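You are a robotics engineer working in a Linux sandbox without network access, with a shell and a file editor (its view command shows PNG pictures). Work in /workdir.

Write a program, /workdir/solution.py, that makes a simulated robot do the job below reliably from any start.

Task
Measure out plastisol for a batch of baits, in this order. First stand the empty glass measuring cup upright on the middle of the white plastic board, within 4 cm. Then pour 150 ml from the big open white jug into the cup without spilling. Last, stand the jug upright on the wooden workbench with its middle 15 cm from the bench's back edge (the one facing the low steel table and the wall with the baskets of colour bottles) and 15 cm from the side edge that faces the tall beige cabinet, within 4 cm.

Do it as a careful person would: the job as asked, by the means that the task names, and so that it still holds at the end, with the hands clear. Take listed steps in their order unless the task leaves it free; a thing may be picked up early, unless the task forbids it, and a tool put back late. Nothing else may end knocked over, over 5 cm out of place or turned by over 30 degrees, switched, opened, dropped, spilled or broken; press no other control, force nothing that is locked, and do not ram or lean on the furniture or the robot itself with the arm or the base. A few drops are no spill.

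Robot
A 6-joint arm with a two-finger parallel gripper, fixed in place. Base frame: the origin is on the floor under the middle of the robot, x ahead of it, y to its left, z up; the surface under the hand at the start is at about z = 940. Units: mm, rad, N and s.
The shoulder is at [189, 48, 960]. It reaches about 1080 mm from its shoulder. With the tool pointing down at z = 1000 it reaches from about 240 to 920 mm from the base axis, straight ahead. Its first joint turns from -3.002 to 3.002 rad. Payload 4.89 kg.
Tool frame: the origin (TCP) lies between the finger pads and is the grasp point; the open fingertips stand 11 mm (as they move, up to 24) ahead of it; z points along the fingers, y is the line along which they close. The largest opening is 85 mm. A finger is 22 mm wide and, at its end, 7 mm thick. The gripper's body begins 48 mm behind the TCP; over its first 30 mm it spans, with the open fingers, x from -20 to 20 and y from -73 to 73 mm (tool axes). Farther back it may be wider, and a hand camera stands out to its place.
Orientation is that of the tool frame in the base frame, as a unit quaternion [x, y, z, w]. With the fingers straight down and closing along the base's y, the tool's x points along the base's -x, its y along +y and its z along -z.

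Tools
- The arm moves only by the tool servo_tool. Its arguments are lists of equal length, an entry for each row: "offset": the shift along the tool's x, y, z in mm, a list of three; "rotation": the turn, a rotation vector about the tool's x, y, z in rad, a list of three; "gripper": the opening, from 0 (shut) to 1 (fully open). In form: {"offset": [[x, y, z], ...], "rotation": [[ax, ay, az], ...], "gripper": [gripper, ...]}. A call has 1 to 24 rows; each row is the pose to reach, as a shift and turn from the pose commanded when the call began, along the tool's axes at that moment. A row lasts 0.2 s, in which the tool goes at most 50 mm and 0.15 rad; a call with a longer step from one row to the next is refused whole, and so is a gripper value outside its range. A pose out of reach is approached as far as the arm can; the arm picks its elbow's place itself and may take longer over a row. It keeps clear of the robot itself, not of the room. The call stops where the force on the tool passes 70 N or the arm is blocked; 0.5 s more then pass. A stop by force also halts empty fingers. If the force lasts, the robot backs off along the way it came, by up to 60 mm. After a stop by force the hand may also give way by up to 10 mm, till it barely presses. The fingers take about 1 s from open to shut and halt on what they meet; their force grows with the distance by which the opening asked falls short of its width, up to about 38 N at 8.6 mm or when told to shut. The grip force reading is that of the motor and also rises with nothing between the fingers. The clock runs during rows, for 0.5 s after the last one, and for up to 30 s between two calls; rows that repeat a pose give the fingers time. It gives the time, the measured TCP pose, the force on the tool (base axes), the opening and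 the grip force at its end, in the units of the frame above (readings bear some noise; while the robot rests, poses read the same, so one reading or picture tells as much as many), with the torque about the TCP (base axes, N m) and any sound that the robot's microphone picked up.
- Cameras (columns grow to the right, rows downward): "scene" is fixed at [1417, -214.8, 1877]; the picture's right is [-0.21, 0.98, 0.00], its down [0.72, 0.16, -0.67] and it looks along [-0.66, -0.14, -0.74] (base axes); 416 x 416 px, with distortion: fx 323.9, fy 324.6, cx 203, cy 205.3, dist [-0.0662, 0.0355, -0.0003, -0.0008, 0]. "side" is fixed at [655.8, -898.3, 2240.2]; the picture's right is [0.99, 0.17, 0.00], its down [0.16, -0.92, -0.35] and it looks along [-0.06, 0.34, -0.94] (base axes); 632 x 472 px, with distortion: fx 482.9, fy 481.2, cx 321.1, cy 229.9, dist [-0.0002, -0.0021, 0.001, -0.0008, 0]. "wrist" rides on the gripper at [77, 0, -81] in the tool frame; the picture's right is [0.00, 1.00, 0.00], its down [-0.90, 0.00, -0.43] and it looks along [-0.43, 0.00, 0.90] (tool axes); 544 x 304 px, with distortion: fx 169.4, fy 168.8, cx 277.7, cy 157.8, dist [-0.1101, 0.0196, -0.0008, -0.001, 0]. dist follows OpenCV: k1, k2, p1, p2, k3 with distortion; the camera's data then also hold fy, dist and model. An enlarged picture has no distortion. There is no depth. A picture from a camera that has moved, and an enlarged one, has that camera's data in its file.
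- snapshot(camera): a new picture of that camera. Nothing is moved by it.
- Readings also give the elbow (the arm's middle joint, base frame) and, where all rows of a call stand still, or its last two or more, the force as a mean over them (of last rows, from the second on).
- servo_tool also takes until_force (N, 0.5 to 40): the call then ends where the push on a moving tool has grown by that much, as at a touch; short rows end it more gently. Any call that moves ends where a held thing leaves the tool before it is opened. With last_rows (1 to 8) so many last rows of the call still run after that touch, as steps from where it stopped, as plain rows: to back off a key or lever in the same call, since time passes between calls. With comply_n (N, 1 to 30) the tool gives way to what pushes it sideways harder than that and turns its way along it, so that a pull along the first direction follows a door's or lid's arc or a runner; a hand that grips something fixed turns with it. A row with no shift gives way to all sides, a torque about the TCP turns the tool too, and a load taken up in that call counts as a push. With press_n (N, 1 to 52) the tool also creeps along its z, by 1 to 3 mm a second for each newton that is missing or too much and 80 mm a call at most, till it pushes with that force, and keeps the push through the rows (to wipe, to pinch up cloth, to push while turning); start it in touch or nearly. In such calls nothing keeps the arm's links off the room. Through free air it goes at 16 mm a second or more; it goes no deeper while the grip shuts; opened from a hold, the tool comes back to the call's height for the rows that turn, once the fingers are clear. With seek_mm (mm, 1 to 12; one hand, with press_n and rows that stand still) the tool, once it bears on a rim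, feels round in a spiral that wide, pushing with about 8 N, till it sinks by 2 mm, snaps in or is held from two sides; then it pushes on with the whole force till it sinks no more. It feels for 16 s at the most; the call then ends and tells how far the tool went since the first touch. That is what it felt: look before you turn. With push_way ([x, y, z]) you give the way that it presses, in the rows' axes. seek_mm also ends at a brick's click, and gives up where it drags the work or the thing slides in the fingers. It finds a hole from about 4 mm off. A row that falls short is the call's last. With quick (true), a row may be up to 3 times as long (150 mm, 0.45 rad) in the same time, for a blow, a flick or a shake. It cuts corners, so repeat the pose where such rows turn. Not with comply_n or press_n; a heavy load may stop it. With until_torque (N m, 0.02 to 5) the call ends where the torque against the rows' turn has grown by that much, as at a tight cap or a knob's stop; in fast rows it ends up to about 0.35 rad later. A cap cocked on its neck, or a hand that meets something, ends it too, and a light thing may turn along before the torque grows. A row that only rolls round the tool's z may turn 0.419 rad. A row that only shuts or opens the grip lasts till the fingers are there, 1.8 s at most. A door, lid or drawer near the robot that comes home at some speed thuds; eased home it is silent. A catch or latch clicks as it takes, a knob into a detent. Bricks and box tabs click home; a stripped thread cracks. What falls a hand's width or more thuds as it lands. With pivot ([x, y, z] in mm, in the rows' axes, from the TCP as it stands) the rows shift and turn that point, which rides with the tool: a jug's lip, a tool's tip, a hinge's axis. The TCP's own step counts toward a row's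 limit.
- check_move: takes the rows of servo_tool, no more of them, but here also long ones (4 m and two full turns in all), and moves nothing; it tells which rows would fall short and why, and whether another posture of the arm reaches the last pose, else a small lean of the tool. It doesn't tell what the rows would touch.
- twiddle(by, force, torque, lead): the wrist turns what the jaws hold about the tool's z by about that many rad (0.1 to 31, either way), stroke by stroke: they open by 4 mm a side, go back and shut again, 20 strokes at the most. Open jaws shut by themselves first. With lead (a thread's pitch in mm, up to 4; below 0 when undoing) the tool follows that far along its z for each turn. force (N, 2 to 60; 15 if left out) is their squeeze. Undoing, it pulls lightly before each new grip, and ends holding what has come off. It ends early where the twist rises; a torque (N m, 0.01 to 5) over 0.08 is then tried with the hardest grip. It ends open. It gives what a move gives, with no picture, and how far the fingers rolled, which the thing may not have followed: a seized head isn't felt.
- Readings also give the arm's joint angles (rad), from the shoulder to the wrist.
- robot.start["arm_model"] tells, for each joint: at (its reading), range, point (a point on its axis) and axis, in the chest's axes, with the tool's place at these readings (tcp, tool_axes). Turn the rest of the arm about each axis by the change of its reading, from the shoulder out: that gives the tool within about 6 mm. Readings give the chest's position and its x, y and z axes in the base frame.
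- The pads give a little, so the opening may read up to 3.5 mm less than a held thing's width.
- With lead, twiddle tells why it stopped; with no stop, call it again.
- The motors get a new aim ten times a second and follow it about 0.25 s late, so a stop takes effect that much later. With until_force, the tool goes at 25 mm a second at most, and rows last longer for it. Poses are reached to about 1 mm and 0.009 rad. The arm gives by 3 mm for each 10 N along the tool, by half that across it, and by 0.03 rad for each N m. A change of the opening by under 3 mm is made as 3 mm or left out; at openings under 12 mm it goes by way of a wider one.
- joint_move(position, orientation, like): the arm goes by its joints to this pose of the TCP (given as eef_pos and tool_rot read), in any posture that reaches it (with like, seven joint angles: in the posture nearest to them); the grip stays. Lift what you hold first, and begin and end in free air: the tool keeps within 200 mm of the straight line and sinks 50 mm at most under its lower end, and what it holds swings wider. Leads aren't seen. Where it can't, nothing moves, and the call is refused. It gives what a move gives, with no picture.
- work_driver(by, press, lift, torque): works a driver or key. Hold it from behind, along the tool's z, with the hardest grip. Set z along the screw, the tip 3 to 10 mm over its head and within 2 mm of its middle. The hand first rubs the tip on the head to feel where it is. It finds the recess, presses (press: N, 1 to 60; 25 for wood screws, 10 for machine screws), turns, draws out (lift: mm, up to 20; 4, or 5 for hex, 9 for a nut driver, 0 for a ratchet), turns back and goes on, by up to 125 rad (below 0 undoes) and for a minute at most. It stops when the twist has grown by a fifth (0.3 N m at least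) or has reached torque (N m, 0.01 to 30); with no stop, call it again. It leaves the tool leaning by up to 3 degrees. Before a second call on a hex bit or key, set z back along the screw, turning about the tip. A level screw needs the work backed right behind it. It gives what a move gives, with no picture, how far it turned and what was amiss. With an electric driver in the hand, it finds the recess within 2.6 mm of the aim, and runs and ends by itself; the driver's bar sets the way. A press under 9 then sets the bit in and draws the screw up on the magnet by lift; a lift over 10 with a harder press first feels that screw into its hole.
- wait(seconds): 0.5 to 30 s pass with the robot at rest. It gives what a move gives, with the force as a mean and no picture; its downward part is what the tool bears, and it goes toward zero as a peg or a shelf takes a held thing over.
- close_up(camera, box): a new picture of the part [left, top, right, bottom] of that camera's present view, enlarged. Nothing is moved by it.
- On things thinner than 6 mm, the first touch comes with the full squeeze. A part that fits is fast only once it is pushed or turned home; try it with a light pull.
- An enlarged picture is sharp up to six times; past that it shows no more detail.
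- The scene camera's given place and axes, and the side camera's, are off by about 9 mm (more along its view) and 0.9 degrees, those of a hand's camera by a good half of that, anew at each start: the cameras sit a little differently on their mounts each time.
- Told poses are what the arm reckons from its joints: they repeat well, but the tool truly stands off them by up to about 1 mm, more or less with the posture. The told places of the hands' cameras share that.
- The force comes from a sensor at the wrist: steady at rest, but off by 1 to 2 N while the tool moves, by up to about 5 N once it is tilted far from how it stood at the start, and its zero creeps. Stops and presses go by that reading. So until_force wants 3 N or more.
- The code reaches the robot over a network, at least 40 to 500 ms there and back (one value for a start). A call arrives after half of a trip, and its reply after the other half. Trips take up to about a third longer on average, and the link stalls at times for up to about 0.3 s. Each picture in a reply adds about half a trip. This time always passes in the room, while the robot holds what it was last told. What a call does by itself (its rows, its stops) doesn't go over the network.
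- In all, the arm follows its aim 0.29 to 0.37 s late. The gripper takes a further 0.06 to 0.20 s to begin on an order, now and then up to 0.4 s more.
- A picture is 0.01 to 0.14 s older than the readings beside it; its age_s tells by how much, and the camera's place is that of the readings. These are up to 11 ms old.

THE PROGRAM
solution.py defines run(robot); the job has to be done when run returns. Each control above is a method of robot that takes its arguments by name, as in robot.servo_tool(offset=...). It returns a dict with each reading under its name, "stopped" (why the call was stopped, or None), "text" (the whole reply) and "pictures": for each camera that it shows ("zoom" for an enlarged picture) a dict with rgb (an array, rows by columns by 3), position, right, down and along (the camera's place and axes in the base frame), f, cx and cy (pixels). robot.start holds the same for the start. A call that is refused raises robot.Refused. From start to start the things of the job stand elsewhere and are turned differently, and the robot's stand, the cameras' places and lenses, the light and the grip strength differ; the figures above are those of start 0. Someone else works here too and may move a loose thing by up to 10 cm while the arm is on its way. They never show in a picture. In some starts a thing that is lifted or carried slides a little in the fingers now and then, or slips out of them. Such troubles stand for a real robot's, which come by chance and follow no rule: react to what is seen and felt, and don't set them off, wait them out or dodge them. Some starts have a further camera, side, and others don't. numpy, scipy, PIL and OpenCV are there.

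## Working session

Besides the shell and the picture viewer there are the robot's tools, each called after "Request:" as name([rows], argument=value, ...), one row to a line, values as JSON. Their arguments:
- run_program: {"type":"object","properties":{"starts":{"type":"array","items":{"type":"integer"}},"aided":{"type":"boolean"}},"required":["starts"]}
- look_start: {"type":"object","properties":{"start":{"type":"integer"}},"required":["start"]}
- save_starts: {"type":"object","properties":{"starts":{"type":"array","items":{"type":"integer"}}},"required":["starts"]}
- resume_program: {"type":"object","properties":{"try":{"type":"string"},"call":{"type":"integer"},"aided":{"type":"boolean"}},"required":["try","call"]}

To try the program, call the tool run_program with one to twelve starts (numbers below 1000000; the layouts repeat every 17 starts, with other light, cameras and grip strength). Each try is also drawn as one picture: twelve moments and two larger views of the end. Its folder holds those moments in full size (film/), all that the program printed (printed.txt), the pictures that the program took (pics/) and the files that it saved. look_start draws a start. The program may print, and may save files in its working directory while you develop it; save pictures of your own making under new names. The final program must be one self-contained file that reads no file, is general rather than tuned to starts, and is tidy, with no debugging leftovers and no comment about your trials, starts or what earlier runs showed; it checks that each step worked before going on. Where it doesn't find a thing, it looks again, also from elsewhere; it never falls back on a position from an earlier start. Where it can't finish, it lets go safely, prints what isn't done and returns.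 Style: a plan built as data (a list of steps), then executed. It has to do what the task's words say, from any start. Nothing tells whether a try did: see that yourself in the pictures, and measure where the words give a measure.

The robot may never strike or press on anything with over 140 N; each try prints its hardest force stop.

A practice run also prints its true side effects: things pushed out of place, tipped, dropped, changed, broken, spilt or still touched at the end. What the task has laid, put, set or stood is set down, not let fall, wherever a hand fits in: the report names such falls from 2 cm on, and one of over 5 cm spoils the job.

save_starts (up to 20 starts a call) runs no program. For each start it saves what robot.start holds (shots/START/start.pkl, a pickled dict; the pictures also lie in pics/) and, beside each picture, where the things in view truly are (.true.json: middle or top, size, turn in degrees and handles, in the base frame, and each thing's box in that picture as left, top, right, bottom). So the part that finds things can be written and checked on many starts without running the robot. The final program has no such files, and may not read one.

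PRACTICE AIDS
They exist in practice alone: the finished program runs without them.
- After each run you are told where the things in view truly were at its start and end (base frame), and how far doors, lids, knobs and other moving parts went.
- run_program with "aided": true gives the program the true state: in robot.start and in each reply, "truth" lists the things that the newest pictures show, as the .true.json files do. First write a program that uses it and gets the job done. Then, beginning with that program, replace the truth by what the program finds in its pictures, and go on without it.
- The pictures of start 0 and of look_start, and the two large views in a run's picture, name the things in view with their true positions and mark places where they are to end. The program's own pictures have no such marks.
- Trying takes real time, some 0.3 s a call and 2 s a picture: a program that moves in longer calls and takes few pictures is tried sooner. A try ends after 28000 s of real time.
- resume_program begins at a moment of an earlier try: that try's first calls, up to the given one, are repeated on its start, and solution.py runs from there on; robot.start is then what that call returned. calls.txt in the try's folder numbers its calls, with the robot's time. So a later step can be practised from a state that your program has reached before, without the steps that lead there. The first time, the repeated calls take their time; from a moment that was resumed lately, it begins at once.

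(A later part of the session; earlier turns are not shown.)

```bash
cd /workdir; ls; ls dev src runs | head -120; cat mk.sh
```

```text
dev
mk.sh
mont.py
pics
runs
shots
solution.py
src
start0
tab.py
v
dev:
an14.py
an30.py
an8.py
base.py
e1.py
e10.py
e11.py
e12.py
e13.py
e14.py
e15.py
e16.py
e17.py
e18.py
e19.py
e2.py
e3.py
e4.py
e5.py
e6.py
e7.py
e8.py
e9.py
fit8.py
fit9.py
g1.py
g2.py
kin.py
lib.py
lim.pkl
lim2.pkl
plot.py
prof.py
r1.py
r2.py
r3.py
sheet.py
surv.py
x.py
xl.py

runs:
002_start6
003_start15
003_start8
004_start15
005_start11
005_start12
005_start9
006_start8
007_start10
007_start8
008_start6
009_start6
010_start6
011_start6
012_start10
012_start6
013_start6
014_start10
015_start11
015_start5
016_start10
017_start9
018_start11
018_start5
019_start3
020_start3
021_start11
021_start5
022_start11
022_start5
023_start11
023_start5
024_start11
024_start5
025_start11
026_start11
026_start5
027_start11
028_start11
029_start11
030_start0
030_start1
030_start11
030_start2
030_start4
030_start5
031_start5
032_start5
033_start12
034_start12
035_start1
035_start12
035_start2

src:
10_geometry.py
20_arm.py
#!/bin/bash
cd /workdir; cat src/10_geometry.py src/20_arm.py dev/x.py > dev/xl.py; cat dev/xl.py dev/$1.py > solution.py
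```

```bash
cd /workdir; cat src/10_geometry.py src/20_arm.py
```

```text
import cv2
import numpy as np
from scipy import ndimage, optimize
from scipy.spatial.transform import Rotation

X, Y, Z = np.eye(3)
DEG = np.pi / 180


class Trouble(Exception):
    """A step did not work."""


# ---------------------------------------------------------------- poses (4 x 4, mm)

def unit(v):
    v = np.asarray(v, float)
    return v / np.linalg.norm(v, axis=-1, keepdims=True)


def heading(angle):
    return np.stack([np.cos(angle), np.sin(angle), np.zeros_like(angle, float)], -1)


def wrap(angle):
    return (angle + np.pi) % (2 * np.pi) - np.pi


def pose(position=(0, 0, 0), axes=np.eye(3)):
    T = np.eye(4)
    T[:3, :3], T[:3, 3] = axes, position
    return T


def turn(axis, angle):
    return pose(axes=Rotation.from_rotvec(unit(axis) * angle).as_matrix())


def facing(position, z, x_hint):
    """The pose with this z axis whose x axis is nearest to the hint."""
    z = unit(z)
    x = unit(x_hint - z * np.dot(x_hint, z))
    return pose(position, np.column_stack([x, np.cross(z, x), z]))


def standing(position, yaw):
    return pose(position) @ turn(Z, yaw)


def inverse(T):
    return pose(-T[:3, :3].T @ T[:3, 3], T[:3, :3].T)


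def apply(T, points):
    return np.asarray(points, float) @ T[:3, :3].T + T[:3, 3]


def rotvec(T):
    return Rotation.from_matrix(T[:3, :3]).as_rotvec()


def twist(shift, vector):
    return pose(shift, Rotation.from_rotvec(vector).as_matrix())


def yaw_of(T):
    return np.arctan2(T[1, 0], T[0, 0])


def tilt_of(T):
    return np.arccos(np.clip(T[2, 2], -1, 1))


def gap(A, B):
    """Distance and angle between two poses."""
    D = inverse(A) @ B
    return np.linalg.norm(D[:3, 3]), np.linalg.norm(rotvec(D))


def line(A, B, mm, rad):
    """Poses from A (left out) straight to B, no farther apart than mm and rad."""
    D = inverse(A) @ B
    distance, angle = gap(A, B)
    count = max(1, int(np.ceil(max(distance / mm, angle / rad))))
    return [A @ twist(D[:3, 3] * k / count, rotvec(D) * k / count) for k in range(1, count + 1)]


# ---------------------------------------------------------------- the arm

SHOULDER = np.array([60.0, 0.0, 960.0])
UPPER_ARM, FOREARM, WRIST_OFFSET, WRIST_LINK, HAND_LENGTH = 425.0, 392.0, 134.0, 100.0, 242.0
JOINT_LOW = np.array([-2.0, -0.9, 0.12, -1.10, -2.55, -2.98])
JOINT_HIGH = np.array([0.5, 1.7, 2.6, 4.70, 2.55, 2.98])
FULL_OPENING = 85.0
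CAMERA_ON_TOOL = facing([77, 0, -81], [-0.43, 0, 0.903], X)


def arm_points(q):
    """Sideways axis, elbow, first wrist joint and tool pose for joint angles (..., 6)."""
    q = np.asarray(q, float)
    out, side = heading(q[..., 0]), heading(q[..., 0] + np.pi / 2)

    def lean(angle):
        return np.sin(angle)[..., None] * out + np.cos(angle)[..., None] * Z

    pitch = q[..., 1] + q[..., 2] - q[..., 3]
    elbow = SHOULDER + UPPER_ARM * lean(q[..., 1])
    wrist = elbow + FOREARM * lean(q[..., 1] + q[..., 2])
    link = lean(pitch + np.pi / 2)
    z = np.cos(q[..., 4:5]) * side - np.sin(q[..., 4:5]) * lean(pitch)
    x = -np.cos(q[..., 5:6]) * link - np.sin(q[..., 5:6]) * np.cross(z, link)
    tool = np.zeros(q.shape[:-1] + (4, 4))
    tcp = wrist + WRIST_OFFSET * side + WRIST_LINK * link + HAND_LENGTH * z
    tool[..., :3, :] = np.stack([x, np.cross(z, x), z, tcp], -1)
    tool[..., 3, 3] = 1
    return side, elbow, wrist, tool


def tool_pose(q):
    return arm_points(q)[3]


def joints_for(tool, flip):
    """Joint angles for tool poses (..., 4, 4) with the wrist bent either way; NaN out of reach."""
    tool = np.asarray(tool)
    x, z = tool[..., :3, 0], tool[..., :3, 2]
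    centre = tool[..., :3, 3] - HAND_LENGTH * z - SHOULDER
    with np.errstate(invalid="ignore", divide="ignore"):
        base = (np.arctan2(centre[..., 1], centre[..., 0])
                - np.arcsin(WRIST_OFFSET / np.hypot(centre[..., 0], centre[..., 1])))
        out, side = heading(base), heading(base + np.pi / 2)
        bend = flip * np.arccos(np.clip((z * side).sum(-1), -1, 1))
        link = np.cross(z, side) / np.sin(bend)[..., None]
        pitch = np.arctan2(-link[..., 2], (link * out).sum(-1))
        wrist = centre - WRIST_LINK * link
        ahead, up = (wrist * out).sum(-1), wrist[..., 2]
        elbow = np.arccos((ahead ** 2 + up ** 2 - UPPER_ARM ** 2 - FOREARM ** 2)
                          / (2 * UPPER_ARM * FOREARM))
        shoulder = (np.arctan2(ahead, up)
                    - np.arctan2(FOREARM * np.sin(elbow), UPPER_ARM + FOREARM * np.cos(elbow)))
        nod = wrap(shoulder + elbow - pitch - 1.8) + 1.8
        roll = np.arctan2((np.cross(x, link) * z).sum(-1), -(link * x).sum(-1))
    return np.stack([base, shoulder, elbow, nod, bend, roll], -1)


def hand_balls(opening):
    """The gripper and its camera as balls (x, y, z, radius) in the tool frame."""
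    half = opening / 2
    finger = [(0, half + 4, 8, 12), (0, half + 10, -15, 16), (0, 35 + half / 2, -48, 22),
              (0, 40, -78, 26)]
    body = [(0, 0, -90, 42), (0, 0, -130, 45), (77, 0, -92, 32), (45, 0, -120, 26),
            (0, 0, -185, 46), (0, 0, -242, 60)]
    return np.array(finger + [(x, -y, z, r) for x, y, z, r in finger] + body, float)


def between(a, b, count):
    return a[:, None] + (b - a)[:, None] * np.linspace(0, 1, count)[:, None]


def box_distance(points, low, high):
    outside = np.maximum(np.subtract(low, points), points - np.asarray(high))
    return np.linalg.norm(np.maximum(outside, 0), axis=-1) + np.minimum(outside.max(-1), 0)


def segment_distance(points, a, b):
    a, way = a[:, None], (b - a)[:, None]
    share = np.clip(((points - a) * way).sum(-1) / (way * way).sum(-1), 0, 1)
    return np.linalg.norm(points - a - share[..., None] * way, axis=-1)


class Space:
    """Tells how much room the arm has, and finds ways for it.

    boxes: (low, high) corners; posts: (x, y, radius, top); load: balls in the tool frame.
    """

    def __init__(self, boxes, posts, opening, load=()):
        self.boxes, self.posts = boxes, posts
        self.balls = np.vstack([np.reshape(load, (-1, 4)), hand_balls(opening)])

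    def room(self, q):
        """The least free distance (mm) in each of these postures; below 0 where one is barred."""
        q = np.atleast_2d(q)
        reachable = np.isfinite(q).all(1)
        q = np.nan_to_num(q)
        side, elbow, wrist, tool = arm_points(q)
        upper = (SHOULDER + 138 * side, elbow + 138 * side)
        forearm = between(elbow, wrist, 9)
        hand = np.einsum("nij,kj->nki", tool[:, :3, :3], self.balls[:, :3]) + tool[:, None, :3, 3]
        points = np.concatenate([between(*upper, 7), forearm,
                                 between(wrist, wrist + WRIST_OFFSET * side, 3), hand], 1)
        radii = np.r_[80, [60] * 5, 80, 68, [48] * 8, 62, 48, 62, self.balls[:, 3]]
        free = [box_distance(points, *box) - radii for box in self.boxes]
        for x, y, radius, top in self.posts:
            aside = np.hypot(points[..., 0] - x, points[..., 1] - y) - radius
            free.append(np.hypot(np.maximum(aside, 0), np.maximum(points[..., 2] - top, 0)) - radii)
        # The robot's own mast, head, stand and links.
        mast = ([-163, -97, 0], [-163, -97, 1500])
        head = ([-110, -118, 1490], [-40, -22, 1540])
        stand = ([-170, -200, 0], [170, 170, 830])
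        outer, outer_radii = hand[:, :-2], self.balls[:-2, 3]
        free += [box_distance(forearm, *mast) - 170, box_distance(forearm, *head) - 97,
                 box_distance(hand, *mast) - 125 - self.balls[:, 3],
                 box_distance(hand, *head) - 60 - self.balls[:, 3],
                 box_distance(hand, *stand) - self.balls[:, 3],
                 box_distance(hand, SHOULDER - 200 * Z, SHOULDER) - 100 - self.balls[:, 3],
                 segment_distance(outer, elbow, wrist) - 72 - outer_radii,
                 segment_distance(hand, *upper) - 90 - self.balls[:, 3],
                 300 * (q - JOINT_LOW), 300 * (JOINT_HIGH - q)]
        return np.where(reachable, np.concatenate(free, 1).min(1), -999.0)

    def way(self, start, goal, margin=20.0, seed=0):
        """Postures that lead from start to goal by straight joint moves, or None."""
        ends = np.array([start, goal])
        slack = np.minimum(self.room(ends) - 2, margin)

        def clear(a, b):
            q = np.linspace(a, b, 2 + int(np.abs(b - a).max() / 0.04))
            near = np.abs(q[:, None] - ends).max(-1)
            return (self.room(q) >= np.minimum((slack + 25 * near).min(1), margin)).all()

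        if clear(start, goal):
            return [goal]
        rng = np.random.default_rng(seed)
        trees = [[[start]], [[goal]]]
        for attempt in range(2500):
            spread = 0.25 + attempt / 600
            via = (start + (goal - start) * rng.uniform(0, 1, 6)
                   + rng.normal(0, spread, 6) * [0.5, 0.5, 0.7, 1, 1, 1])
            if self.room(via)[0] < margin:
                continue
            joined = []
            for tree in trees:
                nearest = sorted(tree, key=lambda path: np.abs(path[-1] - via).sum())[:3]
                branch = next((path for path in nearest if clear(path[-1], via)), None)
                if branch:
                    tree.append(branch + [via])
                    joined.append(branch)
            if len(joined) == 2:
                path, short = joined[0] + [via] + joined[1][::-1], []
                while len(path) > 1:
                    far = next((k for k in range(len(path) - 1, 1, -1) if clear(path[0], path[k])), 1)
                    path = path[far:]
                    short.append(path[0])
                return short
        return None
```

```bash
cd /workdir; cat dev/x.py; cat dev/e19.py
```

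```text
import pickle
def project(pic, P):
    P = np.atleast_2d(P) - pic['position']
    z = P @ pic['along']; x = P @ pic['right'] / z; y = P @ pic['down'] / z
    if pic.get('dist') is not None:
        k1, k2, p1, p2, k3 = pic['dist']; r2 = x * x + y * y
        k = 1 + r2 * (k1 + r2 * (k2 + r2 * k3))
        x, y = x * k + 2 * p1 * x * y + p2 * (r2 + 2 * x * x), y * k + p1 * (r2 + 2 * y * y) + 2 * p2 * x * y
    return np.stack([pic['cx'] + pic['f'] * x, pic['cy'] + pic.get('fy', pic['f']) * y], -1)
JUG, CUP = 'plastisol jug', 'measuring cup'
def true_jug(t):
    T = t[JUG]; y = T['yaw'] * DEG; return standing(np.r_[T['centre'][:2], T['foot_top_z'][0]] + 2 * heading(y), y)
def true_cup(t):
    T = t[CUP]; y = T['yaw'] * DEG; return standing(np.r_[T['centre'][:2], T['foot_top_z'][0]] + 12 * heading(y), y)
def true_space(t, opening=85, jug=True, cup=True, load=()):
    b = t['workbench top']['top']; ex, ey = b[0] - 490, b[1] + 380
    boxes = [([ex, -1400, 0], [2000, ey, 952]), ([ex + 60, -1400, 0], [2000, ey - 330, 1020]), ([-2000, -1000, 0], [ex - 485, ey, 2500])]
    posts = []
    if jug: J = true_jug(t)[:3, 3]; posts += [(J[0], J[1], 77, 1120), (J[0], J[1], 65, 1205), (J[0], J[1], 22, 1228)]
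    if cup: C = true_cup(t)[:3, 3]; posts += [(C[0], C[1], 65, C[2] + 116)]
    return Space(boxes, posts, opening, load)
class Arm:
    def __init__(s, robot):
        s.robot = robot; s.r = robot.start; s.g = min(1, robot.start['opening'] / 85); s.pics = []; s.truth = {}; s.note(s.r); s.cams = dict(robot.start['pictures']); s.log = []
    def note(s, r):
        if 'eef_pos' in r: s.r = r
        for x in r.get('truth') or []: s.truth[x['name']] = x
        return r
    @property
    def T(s): return pose(s.r['eef_pos'], Rotation.from_quat(s.r['tool_rot']).as_matrix())
    @property
    def q(s): return np.delete(np.array(s.r['joint angles']), 2)
    def rows(s, poses, **kw):
        for i in range(0, len(poses), 24):
            D = [inverse(s.T) @ P for P in poses[i:i + 24]]
            r = s.note(s.robot.servo_tool(offset=[d[:3, 3].tolist() for d in D], rotation=[rotvec(d).tolist() for d in D], gripper=[s.g] * len(D), **kw))
            if r['stopped']: print('STOP', r['stopped'][:70]); break
            if 'out of reach' in r['text']: raise Trouble([l for l in r['text'].split('\n') if 'out of reach' in l], s.q)
    def go(s, T, v=25, w=0.08, **kw): s.rows(line(s.T, T, v, w), **kw)
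    def jm(s, q):
        T = tool_pose(q)
        r = s.note(s.robot.joint_move(position=T[:3, 3].tolist(), orientation=Rotation.from_matrix(T[:3, :3]).as_quat().tolist(), like=np.insert(q, 2, 0).tolist()))
        if r['stopped']: raise Trouble(r['stopped'])
    def to(s, T, flip=None, **kw):
        sp = true_space(s.truth, s.g * 85, **kw)
        Q = [joints_for(T, f) for f in ((1, -1) if flip is None else (flip,))]
        q = max(Q, key=lambda q: min(sp.room(q)[0], 15) + (q[4] * s.q[4] > 0))
        if sp.room(q)[0] < -15: raise Trouble('barred', Q, sp.room(np.array(Q)))
        w = sp.way(s.q, q)
        for b in w:
            a = s.q; n = int(np.ceil(np.abs(b - a).max() / 0.9))
            for k in range(1, n + 1): s.jm(a + (b - a) * k / n)
    def grip(s, g, n=2):
        s.g = g
        return s.note(s.robot.servo_tool(offset=[[0, 0, 0]] * n, rotation=[[0, 0, 0]] * n, gripper=[g] * n))
    def wait(s, t): return s.note(s.robot.wait(seconds=t))
    def snap(s, cam='wrist', tag=''):
        r = s.note(s.robot.snapshot(camera=cam)); s.cams[cam] = r['pictures'][cam]
        s.pics.append(dict(r['pictures'][cam], tag=tag, T=s.T, truth=dict(s.truth))); return s.pics[-1]
    def zoom(s, c, size, cam='wrist', tag=''):
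        if cam not in s.cams: s.snap(cam); s.pics.pop()
        pic = dict(s.cams[cam])
        if cam == 'wrist':
            C = s.T @ CAMERA_ON_TOOL; pic.update(position=C[:3, 3], along=C[:3, 2], right=C[:3, 1], down=-C[:3, 0])
        H, W = pic['rgb'].shape[:2]
        u = project(pic, c)[0]; h = size / np.linalg.norm(c - pic['position']) * pic['f']
        try: r = s.note(s.robot.close_up(camera=cam, box=[int(b) for b in (max(0,u[0]-h), max(0,u[1]-h), min(W,u[0]+h), min(H,u[1]+h))]))
        except s.robot.Refused as e: print('refused', e); return
        s.pics.append(dict(r['pictures']['zoom'], tag=tag, cam=cam, T=s.T, truth=dict(s.truth))); return s.pics[-1]
    def rep(s, tag, t=1, name=JUG, pr=True):
        r = s.wait(t); T = s.truth[name]
        s.log.append(dict(tag=tag, t=r['time'], T=s.T, F=r['mean force'], M=r['wrist_torque'], truth=dict(s.truth), text=r['text']))
        if pr: print(tag, r['mean force'][2], r['wrist_torque'], r['opening'], r['gripper_force'], apply(inverse(s.T), [T['centre'], T['handles'][0]]).round().astype(int).tolist(), T['tilt'])
    def save(s):
        pickle.dump(s.pics, open('mypics.pkl', 'wb')); pickle.dump(s.log, open('log.pkl', 'wb'))
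def run(robot):
    a = Arm(robot)
    try: main(a)
    except (Trouble, robot.Refused) as e: print('TROUBLE', repr(e))
    finally: a.save()
def hook(side, gam, al, s, h=224):
    c = np.array([-58.5 + (h - 224) * 0.287, 0, h]); t = unit([0.287, 0, 1]); m = np.cross(Y, t)
    z0 = np.sin(gam * DEG) * m + side * np.cos(gam * DEG) * Y
    z = np.cos(al * DEG) * z0 - np.sin(al * DEG) * t
    return facing(c - (24 - s) * z, z, t)
def move_jug(a, P, yaw):
    J = true_jug(a.truth); K = standing(P, yaw); sp = true_space(a.truth, 60, jug=False)
    dy = wrap(yaw - yaw_of(J))
    path = [standing(J[:3, 3] + (K[:3, 3] - J[:3, 3]) * u + 20 * Z, yaw_of(J) + dy * u) for u in np.linspace(0, 1, 24)]
    def score(G):
        q = joints_for(np.array(path) @ G, 1); return sp.room(q).min() - 100 * (np.abs(np.diff(q, axis=0)).max() > 1)
    G = max([facing([0, 0, 288], -Z, s * X) for s in (1, -1)], key=score)
    a.grip(0.7); a.to(pose([0, 0, 50]) @ J @ G, 1); a.go(J @ G, v=10); a.grip(0); a.go(path[0] @ G, v=8)
    for p in path[8::5]: a.go(p @ G)
    a.go(pose([0, 0, -3]) @ K @ G, v=3, until_force=5); a.grip(0.7); a.go(pose([0, 0, 60]) @ K @ G)
def along(lam=17, r=70, h=194):
    z = np.array([-np.sin(lam * DEG), 0, -np.cos(lam * DEG)])
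    return facing(np.array([-r, 0, h]) - 24 * z, z, -X)
def place_cup(a, yaw=-40):
    C = true_cup(a.truth); B = standing(a.truth['white board']['top'], yaw * DEG)
    o = heading(-125 * DEG); z = unit(-Z - 0.09 * o); G = facing(53 * o + 116 * Z + 40 * z, z, np.cross(o, Z))
    a.grip(0.45); a.to(C @ G @ pose([0, 0, -85]), 1)
    for _ in range(3):
        C = true_cup(a.truth); a.go(C @ G @ pose([0, 0, -85])); a.go(C @ G, v=10)
        if gap(C, true_cup(a.truth))[0] < 5: break
        a.go(C @ G @ pose([0, 0, -85]))
    a.rep('at', name=CUP); a.grip(0); a.rep('shut', name=CUP); a.go(pose([0, 0, 35]) @ C @ G, v=10); a.rep('up', name=CUP)
    a.go(pose([250, 0, 35]) @ C @ G); a.rep('half', name=CUP); a.go(pose([0, 0, 25]) @ B @ G); a.rep('over', name=CUP); a.go(pose([0, 0, -5]) @ B @ G, v=4, until_force=8); a.rep('down', name=CUP); a.grip(0.4); a.go(a.T @ pose([0, 0, -90]), v=10); a.rep('off', name=CUP)
def swing(P, th, G, pt):
    az = 4.0
    for _ in range(30):
        T = standing(P, az) @ turn(Y, th * DEG) @ pose(-np.asarray(pt, float)) @ G; c = T[:3, 3] - HAND_LENGTH * T[:3, 2] - SHOULDER
        az = np.arctan2(c[1], c[0]) - np.arcsin(134 / np.hypot(c[0], c[1])) - np.pi / 2
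    return T
def rocked(th): return pose([66, 0, 8]) @ turn(Y, th * DEG) @ pose([-66, 0, -8])
def take_jug(a):
    J = true_jug(a.truth); G = along(16, 61, 208); G0 = along(10, 62, 208)
    a.grip(0.35); a.to(J @ G0 @ pose([0, 0, -110]), 1)
    a.go(J @ G0, v=10); a.go(J @ G, v=2, w=0.02); a.rep('at'); a.grip(0); a.rep('shut')
    a.go(J @ pose([50, 0, 70]) @ G, v=6); a.rep('up')
    return J, G
def put_jug(a, J, G):
    a.go(pose([0, 0, 20]) @ J @ rocked(40) @ G, w=0.06); a.go(pose([0, 0, -5]) @ J @ rocked(40) @ G, v=3, until_force=4); a.rep('touch')
    print((a.T @ inverse(J @ rocked(40) @ G))[:3, 3].round(1), a.T[2, 3] - (J @ rocked(40) @ G)[2, 3])
    for t0 in (40, 30, 20, 10): a.rows([J @ rocked(t0 - k) @ G for k in (2, 4, 6, 8, 10)]); a.rep(t0 - 10)
    a.grip(0.35); a.go(J @ along(10, 62, 208)); a.go(a.T @ pose([0, 0, -110]), v=10); a.rep('off'); print(J[:3, 3], true_jug(a.truth)[:3, 3])
def in_hand(a):
    c, h = apply(inverse(a.T), [a.truth[JUG]['centre'], a.truth[JUG]['handles'][0]])
    lam = np.arctan2(h[0] - c[0], c[2] - h[2]) - np.arctan2(56, 82)
    return round(lam / DEG), round(h[0] - (24 - h[2]) * np.tan(lam - 16 * DEG)), round(h[2])
H, LAM, R = 220, 18, 55
def main(a):
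    place_cup(a)
    if a.truth['white board']['top'][0] < 700: return
    J = true_jug(a.truth); G = along(LAM, R, H); G0 = along(10, R + 1, H)
    a.grip(0.35); a.to(J @ G0 @ pose([0, 0, -110]), 1); J = true_jug(a.truth); a.go(J @ G0 @ pose([0, 0, -110]))
    a.go(J @ G0, v=10); a.go(J @ G, v=2, w=0.02); a.rep('at'); a.grip(0); a.go(J @ pose([50, 0, 70]) @ G, v=6); a.rep('up')
    b = a.truth['workbench top']['top']; P = [b[0] - 290, b[1] + 240, 1290]
    a.go(swing(P, 10, G, G[:3, 3])); a.rows([swing(P, u, G, G[:3, 3]) for u in range(13, 93, 3)])
    AZ = 205 * DEG; C = true_cup(a.truth)[:3, 3] + 116 * Z
    def lip(th): return standing(C - 10 * heading(AZ) + (42 + max(0, 100 - th) * 3.6 + max(0, th - 110) * 1.7) * Z, AZ) @ turn(Y, th * DEG) @ pose([-18, 0, -288]) @ G
    a.go(pose([0, 0, 60]) @ lip(92), 20, .04); a.go(lip(97), 15, .04); a.rep(97)
    for th in range(100, 111):
        a.go(lip(th))
        for k in range(6): a.rep('p%.1f' % th, 0.5, pr=False)
        print(th, round(a.log[-1]['F'][2] - a.log[-6]['F'][2], 2), end='; ')
    print(in_hand(a))
    import time; t=time.time(); a.zoom(C - 60 * Z, 100, 'scene'); print(time.time()-t); t=time.time(); a.zoom(C - 60 * Z, 100, 'scene'); print(time.time()-t)
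```

```bash
cd /workdir; cat dev/e17.py; cat dev/sheet.py dev/lib.py dev/surv.py dev/an30.py dev/plot.py; ls runs/035_start1 runs/035_start1/pics; cat runs/035_start*/printed.txt | cut -c1-250
```

```text
def main(a):
    place_cup(a); print('cup', (true_cup(a.truth)[:3, 3] - a.truth['white board']['top']).round())
    a.rep = lambda tag, t=1, rep=a.rep, **k: rep(tag, t, pr=False)
    J, G = take_jug(a); print('grip', a.r['gripper_force'], 'W', round(a.log[0]['F'][2] - a.log[-1]['F'][2], 1))
    b = a.truth['workbench top']['top']; P = [b[0] - 290, b[1] + 240, 1290]; tr = []
    def carry(poses):
        for i in range(0, len(poses), 8):
            a.rows(poses[i:i + 8]); s = in_hand(a)
            if not tr or max(abs(s[1] - tr[-1][-2]), abs(s[2] - tr[-1][-1])) > 1: tr.append((round(a.r['time']), a.truth[JUG]['tilt'], *s))
            if a.r['opening'] < 5: print(tr); raise Trouble('lost')
    try:
        carry(line(a.T, swing(P, 10, G, G[:3, 3]), 25, 0.06) if wrap(yaw_of(J) - 190 * DEG) > -1 else [T for T in line(a.T, swing(P, 10, G, G[:3, 3]) @ turn(Z, -2), 25, .06) + line(swing(P, 10, G, G[:3, 3]) @ turn(Z, -2), swing(P, 10, G, G[:3, 3]), 25, .06)])
        carry([swing(P, u, G, G[:3, 3]) for u in range(13, 93, 3)])
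        AZ = 205 * DEG; C = true_cup(a.truth)[:3, 3] + 116 * Z
        def lip(th): return standing(C - 10 * heading(AZ) + (42 + max(0, 100 - th) * 3.6 + max(0, th - 110) * 1.7) * Z, AZ) @ turn(Y, th * DEG) @ pose([-18, 0, -288]) @ G
        carry(line(a.T, pose([0, 0, 60]) @ lip(92), 15, .04)); carry(line(a.T, lip(97), 15, .04)); th = 97
        def pic(tag): a.zoom(C - 70 * Z, 100, 'scene', tag)
        def hold(n):
            for k in range(n): a.rep('p%.1f' % th, 0.5)
            return np.polyfit([l['t'] for l in a.log[-n:]], [l['F'][2] for l in a.log[-n:]], 1)[0]
        pic('empty')
        for phase in (0, 1):
            while th < 122:
                th += 1; a.go(lip(th))
                if hold(5) > 0.025 and hold(4) > 0.012: break
            print('onset', th, a.truth[JUG]['tilt'], in_hand(a)); hold(14); pic(len(a.log))
            if phase == 0:
                th += 1.5; a.go(lip(th)); hold(20); pic(len(a.log))
                th += 2; a.go(lip(th)); hold(4)
            th -= 5; a.go(lip(th), w=0.1); hold(4); pic(len(a.log))
        carry(line(a.T, pose([0, 0, 60]) @ lip(92), 15, .04)); carry(line(a.T, swing(P, 91, G, G[:3, 3]), 15, .04)); carry([swing(P, u, G, G[:3, 3]) for u in range(88, 39, -3)])
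        put_jug(a, standing([b[0] - 340, b[1] + 230, 940], 190 * DEG), G); pic('end')
    finally: print(tr)
import pickle, cv2, numpy as np, sys, glob
def sheet(ims, out, nc=3, w=600):
    rows = []
    ims = [cv2.resize(np.ascontiguousarray(i), (w, int(i.shape[0] * w / i.shape[1])), interpolation=cv2.INTER_CUBIC if w > i.shape[1] else cv2.INTER_AREA) for i in ims]
    for i in range(0, len(ims), nc):
        r = ims[i:i + nc]; h = max(x.shape[0] for x in r)
        row = np.zeros((h, w * nc, 3), np.uint8)
        for k, x in enumerate(r): row[:x.shape[0], k * w:(k + 1) * w] = x
        rows.append(row)
    cv2.imwrite(out, np.vstack(rows)[:, :, ::-1])
if __name__ == '__main__':
    nc, w = int(sys.argv[1]), int(sys.argv[2]); ims = []
    for d in sys.argv[3:]:
        if d.endswith('.png'): ims.append(cv2.imread(d)[:, :, ::-1])
        else: ims += [p['rgb'] for p in pickle.load(open(glob.glob(f'/workdir/runs/{d}*/mypics.pkl')[0], 'rb'))]
    sheet(ims, '/workdir/v/a.png', nc, w)
import numpy as np, cv2, pickle
from scipy.spatial.transform import Rotation as Rot

def unit(v):
    v = np.asarray(v, float); return v / np.linalg.norm(v)

def frame(z, xhint):
    z = unit(z); x = np.asarray(xhint, float); x = unit(x - z * (x @ z))
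    return np.column_stack([x, np.cross(z, x), z])

def turn(axis, a):
    return Rot.from_rotvec(unit(axis) * a).as_matrix()

CAM_P = np.array([77., 0, -81]); CAM_T = np.arcsin(0.43)
def cam_pose(eye, target, up):
    C = frame(np.asarray(target, float) - eye, up)   # x = picture up
    R = C @ turn([0, 1, 0], CAM_T)
    return np.asarray(eye, float) - R @ CAM_P, R

class Arm:
    def __init__(s, robot):
        s.robot = robot; s.r = robot.start; s.g = min(1, robot.start['opening'] / 85); s.pics = []
        s.truth = {}
        s.note(s.r)
    def note(s, r):
        if 'eef_pos' in r: s.r = r
        t = r.get('truth')
        if t:
            if isinstance(t, dict): t = t.get('things', [])
            for x in t: s.truth[x['name']] = x
        return r
    @property
    def p(s): return np.array(s.r['eef_pos'], float)
    @property
    def R(s): return Rot.from_quat(s.r['tool_rot']).as_matrix()
    def rows(s, poses, **kw):
        for i in range(0, len(poses), 24):
            ch = poses[i:i + 24]; p0, R0 = s.p, s.R
            r = s.robot.servo_tool(offset=[(R0.T @ (p - p0)).tolist() for p, R in ch],
                rotation=[Rot.from_matrix(R0.T @ R).as_rotvec().tolist() for p, R in ch], gripper=[s.g] * len(ch), **kw)
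            s.note(r)
            if r['stopped']:
                print('STOP', r['stopped'][:70]); break
            if 'out of reach' in r['text']:
                print([l for l in r['text'].split('\n') if 'out of reach' in l]); break
        return s.r
    def go(s, p, R=None, v=35, w=0.11, **kw):
        p = np.asarray(p, float); p0, R0 = s.p, s.R
        R = R0 if R is None else R
        rv = Rot.from_matrix(R0.T @ R).as_rotvec()
        n = max(1, int(np.ceil(max(np.linalg.norm(p - p0) / v, np.linalg.norm(rv) / w))))
        return s.rows([(p0 + (p - p0) * t, R0 @ Rot.from_rotvec(rv * t).as_matrix()) for t in np.arange(1, n + 1) / n], **kw)
    def grip(s, g, n=2):
        s.g = g
        return s.note(s.robot.servo_tool(offset=[[0, 0, 0]] * n, rotation=[[0, 0, 0]] * n, gripper=[g] * n))
    def snap(s, cam='wrist', tag=''):
        r = s.robot.snapshot(camera=cam); s.note(r)
        s.pics.append(dict(r['pictures'][cam], tag=tag, p=s.p, R=s.R, truth=dict(s.truth))); return s.pics[-1]
    def zoom(s, cam, box, tag=''):
        r = s.robot.close_up(camera=cam, box=[int(b) for b in box]); s.note(r)
        s.pics.append(dict(r['pictures']['zoom'], tag=tag, p=s.p, R=s.R, truth=dict(s.truth))); return s.pics[-1]
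    def save(s):
        pickle.dump(s.pics, open('mypics.pkl', 'wb'))
    def show(s, tag=''):
        r = s.r
        print(tag, 't', r['time'], r['eef_pos'], 'F', r['contact_force'], 'T', r['wrist_torque'], 'op', r['opening'], r['gripper_force'], 'q', r['joint angles'])

def project(pic, P):
    P = np.atleast_2d(P) - pic['position']
    z = P @ pic['along']; x = P @ pic['right'] / z; y = P @ pic['down'] / z
    if pic.get('dist') is not None:
        k1, k2, p1, p2, k3 = pic['dist']; r2 = x * x + y * y
        k = 1 + r2 * (k1 + r2 * (k2 + r2 * k3))
        x, y = x * k + 2 * p1 * x * y + p2 * (r2 + 2 * x * x), y * k + p1 * (r2 + 2 * y * y) + 2 * p2 * x * y
    return np.stack([pic['cx'] + pic['f'] * x, pic['cy'] + pic.get('fy', pic['f']) * y], -1)

def zoom_on(a, c, size, tag, cam='wrist'):
    pic = dict(a.robot.start['pictures'][cam]) if cam in a.robot.start['pictures'] else dict(a.snap(cam))
    a.robot.start['pictures'][cam] = pic
    pic = dict(pic)
    if cam == 'wrist':
        R = a.R; Cc = R @ turn([0,1,0], -CAM_T)
        pic.update(position=a.p + R @ CAM_P, along=Cc[:,2], right=Cc[:,1], down=-Cc[:,0])
    H, W = pic['rgb'].shape[:2]
    u = project(pic, c)[0]; h = size / np.linalg.norm(c - pic['position']) * pic['f']
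    try:
        return a.zoom(cam, [max(0,u[0]-h), max(0,u[1]-h), min(W,u[0]+h), min(H,u[1]+h)], tag)
    except a.robot.Refused as e:
        print('refused', e)
B0 = np.array([60., 0, 960]); L1, L2, LAT, L5, L6 = 425., 392., 134., 100., 242.
LO = np.array([-2.967, -1.658, 0.035, -1.152, -2.967, -3.054]); HI = np.array([2.967, 1.955, 2.862, 4.765, 2.967, 3.054])
Z = np.array([0, 0, 1.])
def ik(p, R, flip=1):
    z = R[:, 2]; W = p - L6 * z - B0; r = np.hypot(W[0], W[1])
    if r <= LAT: return None
    q1 = np.arctan2(W[1], W[0]) - np.arcsin(LAT / r)
    e = np.array([np.cos(q1), np.sin(q1), 0]); n = np.array([-e[1], e[0], 0])
    q5 = flip * np.arccos(np.clip(z @ n, -1, 1))
    d = -np.cross(n, z) / np.sin(q5); phi = np.arctan2(-d[2], d @ e)
    V = W - L5 * d; a, b = V @ e, V[2]
    c = (a * a + b * b - L1 ** 2 - L2 ** 2) / (2 * L1 * L2)
    if abs(c) > 1: return None
    q3 = np.arccos(c); q2 = np.arctan2(a, b) - np.arctan2(L2 * np.sin(q3), L1 + L2 * np.cos(q3))
    q4 = (q2 + q3 - phi + 1.335) % (2 * np.pi) - 1.335
    q6 = np.arctan2(np.cross(-d, R[:, 0]) @ z, -d @ R[:, 0])
    return np.array([q1, q2, q3, q4, q5, q6])
def like(q): return [float(x) for x in (q[0], q[1], 0, q[2], q[3], q[4], q[5])]
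def fk(q):
    e = np.array([np.cos(q[0]), np.sin(q[0]), 0]); n = np.array([-e[1], e[0], 0])
    phi = q[1] + q[2] - q[3]; d = np.cos(phi) * e - np.sin(phi) * Z; u = np.sin(phi) * e + np.cos(phi) * Z
    el = B0 + L1 * (np.sin(q[1]) * e + np.cos(q[1]) * Z); w1 = el + L2 * (np.sin(q[1] + q[2]) * e + np.cos(q[1] + q[2]) * Z)
    W = w1 + LAT * n + L5 * d; z = np.cos(q[4]) * n - np.sin(q[4]) * u
    return W + L6 * z, frame(z, turn(z, q[5]) @ -d)
def qof(a): return np.delete(np.array(a.r['joint angles']), 2)
def jgo(a, p, R):
    for _ in range(4):
        q0 = qof(a); q1 = ik(np.asarray(p, float), R, np.sign(q0[4]))
        if q1 is None: print('no ik'); return
        n = 2
        while True:
            P = [fk(q0 + (q1 - q0) * t) for t in np.linspace(0, 1, n + 1)]
            if all(np.linalg.norm(x[0] - y[0]) < 40 and Rot.from_matrix(x[1].T @ y[1]).magnitude() < 0.12 for x, y in zip(P, P[1:])): break
            n += 1
        a.rows(P[1:25])
        if np.linalg.norm(a.p - P[:25][-1][0]) > 10: print('SHORT'); return
        if n <= 24: return
def rays(pic, uv):
    uv = np.atleast_2d(np.asarray(uv, float))
    K = np.array([[pic['f'], 0, pic['cx']], [0, pic.get('fy', pic['f']), pic['cy']], [0, 0, 1]])
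    d = pic.get('dist'); d = np.zeros(5) if d is None else np.asarray(d, float)
    xy = cv2.undistortPointsIter(uv[:, None], K, d, None, None, (3, 60, 1e-6))[:, 0]
    return xy[:, :1] * pic['right'] + xy[:, 1:] * pic['down'] + pic['along']
def ortho(pic, o, ex, ey, nx, ny):
    g = np.stack(np.meshgrid(np.arange(nx), np.arange(ny)), -1).reshape(-1, 2)
    P = np.asarray(o, float) + g[:, :1] * np.asarray(ex, float) + g[:, 1:] * np.asarray(ey, float)
    uv = project(pic, P).astype(np.float32); uv[(P - pic['position']) @ pic['along'] <= 0] = -9
    return cv2.remap(pic['rgb'], uv.reshape(ny, nx, 2), None, cv2.INTER_LINEAR)
def clearance(q):
    e = np.array([np.cos(q[0]), np.sin(q[0]), 0])
    el = B0 + L1 * (np.sin(q[1]) * e + np.cos(q[1]) * Z); w1 = el + L2 * (np.sin(q[1] + q[2]) * e + np.cos(q[1] + q[2]) * Z)
    P = el + (w1 - el) * np.linspace(0, 1, 15)[:, None]
    pole = np.hypot(np.hypot(P[:, 0] + 163, P[:, 1] + 97), np.maximum(P[:, 2] - 1500, 0)) - 174
    head = np.linalg.norm(np.maximum(np.abs(P - [-75, -70, 1515]) - [35, 48, 25], 0), axis=1) - 99
    return min(pole.min(), head.min())
from lib import *; import json,glob
def truth(s):
    t={}
    for f in glob.glob(f'/workdir/shots/{s}/pics/*.true.json'):
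        for x in json.load(open(f))['things']: t[x['name']]=x
    return t
def ok(p,R,flip=1):
    q=ik(p,R,flip)
    return q is not None and (q>LO+.05).all() and (q<HI-.05).all() and q[2]>.3 and .3<abs(q[4])<2.84 and clearance(q)>0
def grasp(al,cam):
    al=np.radians(al); z=np.array([np.cos(al),0,-np.sin(al)]); x=np.array([np.sin(al),0,np.cos(al)])*cam
    return np.array([-58,0,248.]),frame(z,x)
if __name__=='__main__':
  for s in range(17):
    t=truth(s); T=t['plastisol jug']; Rj=turn(Z,np.radians(T['yaw'])); J=np.r_[T['centre'][:2],940]
    o=''
    for cam in (1,-1):
        for al in range(0,111,10):
            g,G=grasp(al,cam); p=J+Rj@g;R=Rj@G
            o+='#' if ok(p,R) and ok(p-45*R[:,2],R) and ok(p+30*Z,R) else '.'
        o+=' '
    print(s,T['yaw'],o)
  for B in ([680,-322],[780,-422]):
    for cam in (1,-1):
      for al in (30,45,60,75,90):
        o=''
        for az in range(-180,180,10):
            good=True
            for th in (90,105,120):
                Rj=turn(Z,np.radians(az))@turn([0,1,0],np.radians(th)); J=np.r_[B,1090]-Rj@[19,0,288]
                g,G=grasp(al,cam); good&=ok(J+Rj@g,Rj@G)
            o+='#' if good else '.'
        print(B,cam,al,o)
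from lib import *; from sheet import sheet; from plot import plot
ims=[]; pl=[]
for s in (0,1,2,11,4):
    L=pickle.load(open(f'../runs/030_start{s}/log.pkl','rb')); P=pickle.load(open(f'../runs/030_start{s}/mypics.pkl','rb'))
    if s!=4: ims+=[p['rgb'] for p in P]
    seg=[]; 
    for l in L:
        if str(l['tag']).startswith('p'):
            if not seg or seg[-1][0]!=l['tag']: seg.append((l['tag'],[]))
            seg[-1][1].append((l['t'],l['F'][2]))
    im=np.full((330,1800,3),255,np.uint8); k0=next(i for i,g in enumerate(seg) if len(g[1])>15)-2; t0=seg[k0][1][0][0]; f0=seg[k0][1][0][1]
    for y in np.arange(-.5,3,.5): cv2.line(im,(0,int(270-100*y)),(1800,int(270-100*y)),(220,220,220))
    for tag,g in seg[k0:]:
        g=np.array(g); xy=np.c_[(g[:,0]-t0)*12+5,270-100*(g[:,1]-f0)].astype(int)
        for p in xy: cv2.circle(im,tuple(map(int,p)),2,(200,0,0),-1)
        cv2.putText(im,tag[1:],(int(xy[0,0]),15),0,.45,(0,0,0))
    pl.append(im); print(s,np.median(np.diff([l['t'] for l in L])), np.std([np.diff(np.array(g)[:5,1]) for t,g in seg[:k0]])/1.414)
sheet(ims,'../v/a.png',6,300); sheet(pl,'../v/b.png',1,1500)
import numpy as np, cv2
COL=[(0,0,220),(0,160,0),(220,0,0),(0,140,200),(160,0,160),(120,120,0),(0,0,0),(120,120,120),(0,200,200),(200,120,255),(255,160,60),(60,60,140)]
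def plot(series, w=700, h=300, title='', line=True):
    im=np.full((h,w,3),255,np.uint8)
    X=np.concatenate([np.asarray(s[0],float) for s in series]); Y=np.concatenate([np.asarray(s[1],float) for s in series])
    x0,x1,y0,y1=np.nanmin(X),np.nanmax(X),np.nanmin(Y),np.nanmax(Y)+1e-9
    fx=lambda x:int(45+(x-x0)/(x1-x0)*(w-55)); fy=lambda y:int(h-20-(y-y0)/(y1-y0)*(h-30))
    def ticks(a,b):
        s=10**np.floor(np.log10((b-a)/4)); s*= 5 if (b-a)/s>25 else 2 if (b-a)/s>12 else 1
        return np.arange(np.ceil(a/s)*s,b,s)
    for t in ticks(x0,x1): cv2.line(im,(fx(t),0),(fx(t),h-20),(225,)*3); cv2.putText(im,'%g'%round(t,4),(fx(t)-10,h-5),0,.38,(0,0,0))
    for t in ticks(y0,y1): cv2.line(im,(45,fy(t)),(w,fy(t)),(225,)*3); cv2.putText(im,'%g'%round(t,4),(2,fy(t)+4),0,.38,(0,0,0))
    for i,s in enumerate(series):
        P=[(fx(x),fy(y)) for x,y in zip(s[0],s[1]) if np.isfinite(x) and np.isfinite(y)]
        if line: cv2.polylines(im,[np.array(P,np.int32)],False,COL[i%12],1,cv2.LINE_AA)
        for p in P: cv2.circle(im,p,2,COL[i%12],-1)
    cv2.putText(im,title,(55,14),0,.45,(0,0,0)); return im
runs/035_start1:
calls.txt
film
film.png
log.pkl
mypics.pkl
pics
printed.txt
solution.py

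runs/035_start1/pics:
000_scene.json
000_scene.png
000_side.json
000_side.png
000_wrist.json
000_wrist.png
139_zoom.json
139_zoom.png
140_zoom.json
140_zoom.png
at 0.16 [0.08, -0.02, -0.01] 38.2 0.1 [[9, 40, 21], [66, 2, 4]] 0
shut 2.99 [0.36, -0.18, -0.16] 5.9 27.3 [[14, 32, 21], [64, -13, 4]] 1
up -6.0 [-0.26, 0.09, -0.02] 5.9 27.2 [[14, 33, 22], [65, -12, 3]] 4
half -5.57 [-0.25, 0.01, -0.02] 5.9 27.8 [[14, 32, 22], [64, -14, 3]] 3
over -5.54 [-0.02, 0.18, -0.01] 5.9 27.4 [[14, 32, 23], [65, -13, 3]] 3
STOP stopped in row 8: the force on the tool changed by as much as was aske
down -3.55 [0.07, -0.01, 0.0] 5.9 27.5 [[14, 32, 22], [64, -13, 3]] 2
off -0.39 [0.08, 0.0, -0.02] 33.9 0.1 [[13, 32, 112], [63, -14, 94]] 0
at 2.37 [-0.28, -0.16, 0.12] 30.0 0.0 [[-74, 1, 81], [4, 0, 19]] 0
up -5.88 [-0.22, -0.13, 0.04] 16.8 28.0 [[-51, 1, 104], [2, 0, 19]] 21
97 -3.8 [-0.25, 1.18, -0.52] 16.8 28.4 [[-77, -1, 81], [2, 0, 20]] 97
100 0.12; 101 -0.04; 102 0.11; 103 0.12; 104 0.05; 105 -0.02; 106 0.01; 107 0.0; 108 -0.1; 109 0.12; 110 1.32; (18, 1, 20)
2.9368245601654053
3.631052017211914
at 0.72 [-0.06, 0.07, 0.01] 38.0 0.2 [[9, 41, 21], [66, 3, 4]] 0
shut 3.78 [0.37, -0.19, -0.2] 6.4 22.2 [[14, 32, 22], [65, -13, 3]] 0
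up -5.4 [-0.17, 0.22, 0.0] 6.0 22.9 [[14, 32, 23], [64, -12, 3]] 4
half -5.21 [-0.21, 0.16, 0.01] 6.0 22.5 [[14, 33, 23], [64, -13, 4]] 3
over -5.11 [-0.17, 0.33, 0.0] 6.0 22.9 [[14, 33, 22], [64, -12, 3]] 3
STOP stopped in row 8: the force on the tool changed by as much as was aske
down -1.94 [-0.06, -0.06, -0.06] 6.0 23.0 [[14, 32, 22], [64, -13, 3]] 1
off 0.08 [-0.03, -0.02, -0.02] 34.0 0.0 [[14, 33, 112], [64, -14, 93]] 0
at 0.84 [-0.05, 0.0, 0.0] 38.4 0.1 [[10, 41, 22], [66, 3, 5]] 0
shut 3.97 [0.45, -0.24, -0.17] 6.3 23.2 [[14, 33, 24], [65, -12, 5]] 0
up -5.95 [-0.25, 0.08, -0.02] 6.1 22.7 [[14, 33, 25], [65, -12, 6]] 4
half -5.44 [-0.21, 0.08, -0.02] 6.1 22.8 [[14, 33, 24], [65, -12, 5]] 3
over -5.24 [-0.07, 0.15, 0.0] 6.1 22.6 [[15, 33, 24], [65, -11, 5]] 3
STOP stopped in row 8: the force on the tool changed by as much as was aske
down -1.54 [0.05, -0.12, 0.01] 6.1 22.7 [[14, 33, 23], [65, -13, 5]] 1
off 0.06 [-0.03, -0.02, -0.02] 34.0 0.0 [[14, 32, 113], [63, -13, 95]] 0
at 0.09 [0.05, 0.02, 0.02] 30.0 0.2 [[-74, 1, 81], [5, 0, 20]] 0
up -6.51 [-0.01, 0.09, 0.01] 16.8 22.9 [[-52, 1, 103], [2, 0, 19]] 20
97 -4.68 [-0.61, 0.85, 0.14] 16.8 23.0 [[-75, -1, 82], [3, 0, 20]] 98
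100 0.01; 101 0.02; 102 -0.11; 103 -0.04; 104 0.13; 105 0.04; 106 0.04; 107 0.02; 108 -0.05; 109 0.04; 110 -0.03; (18, 2, 20)
3.378375768661499
3.5927276611328125
```

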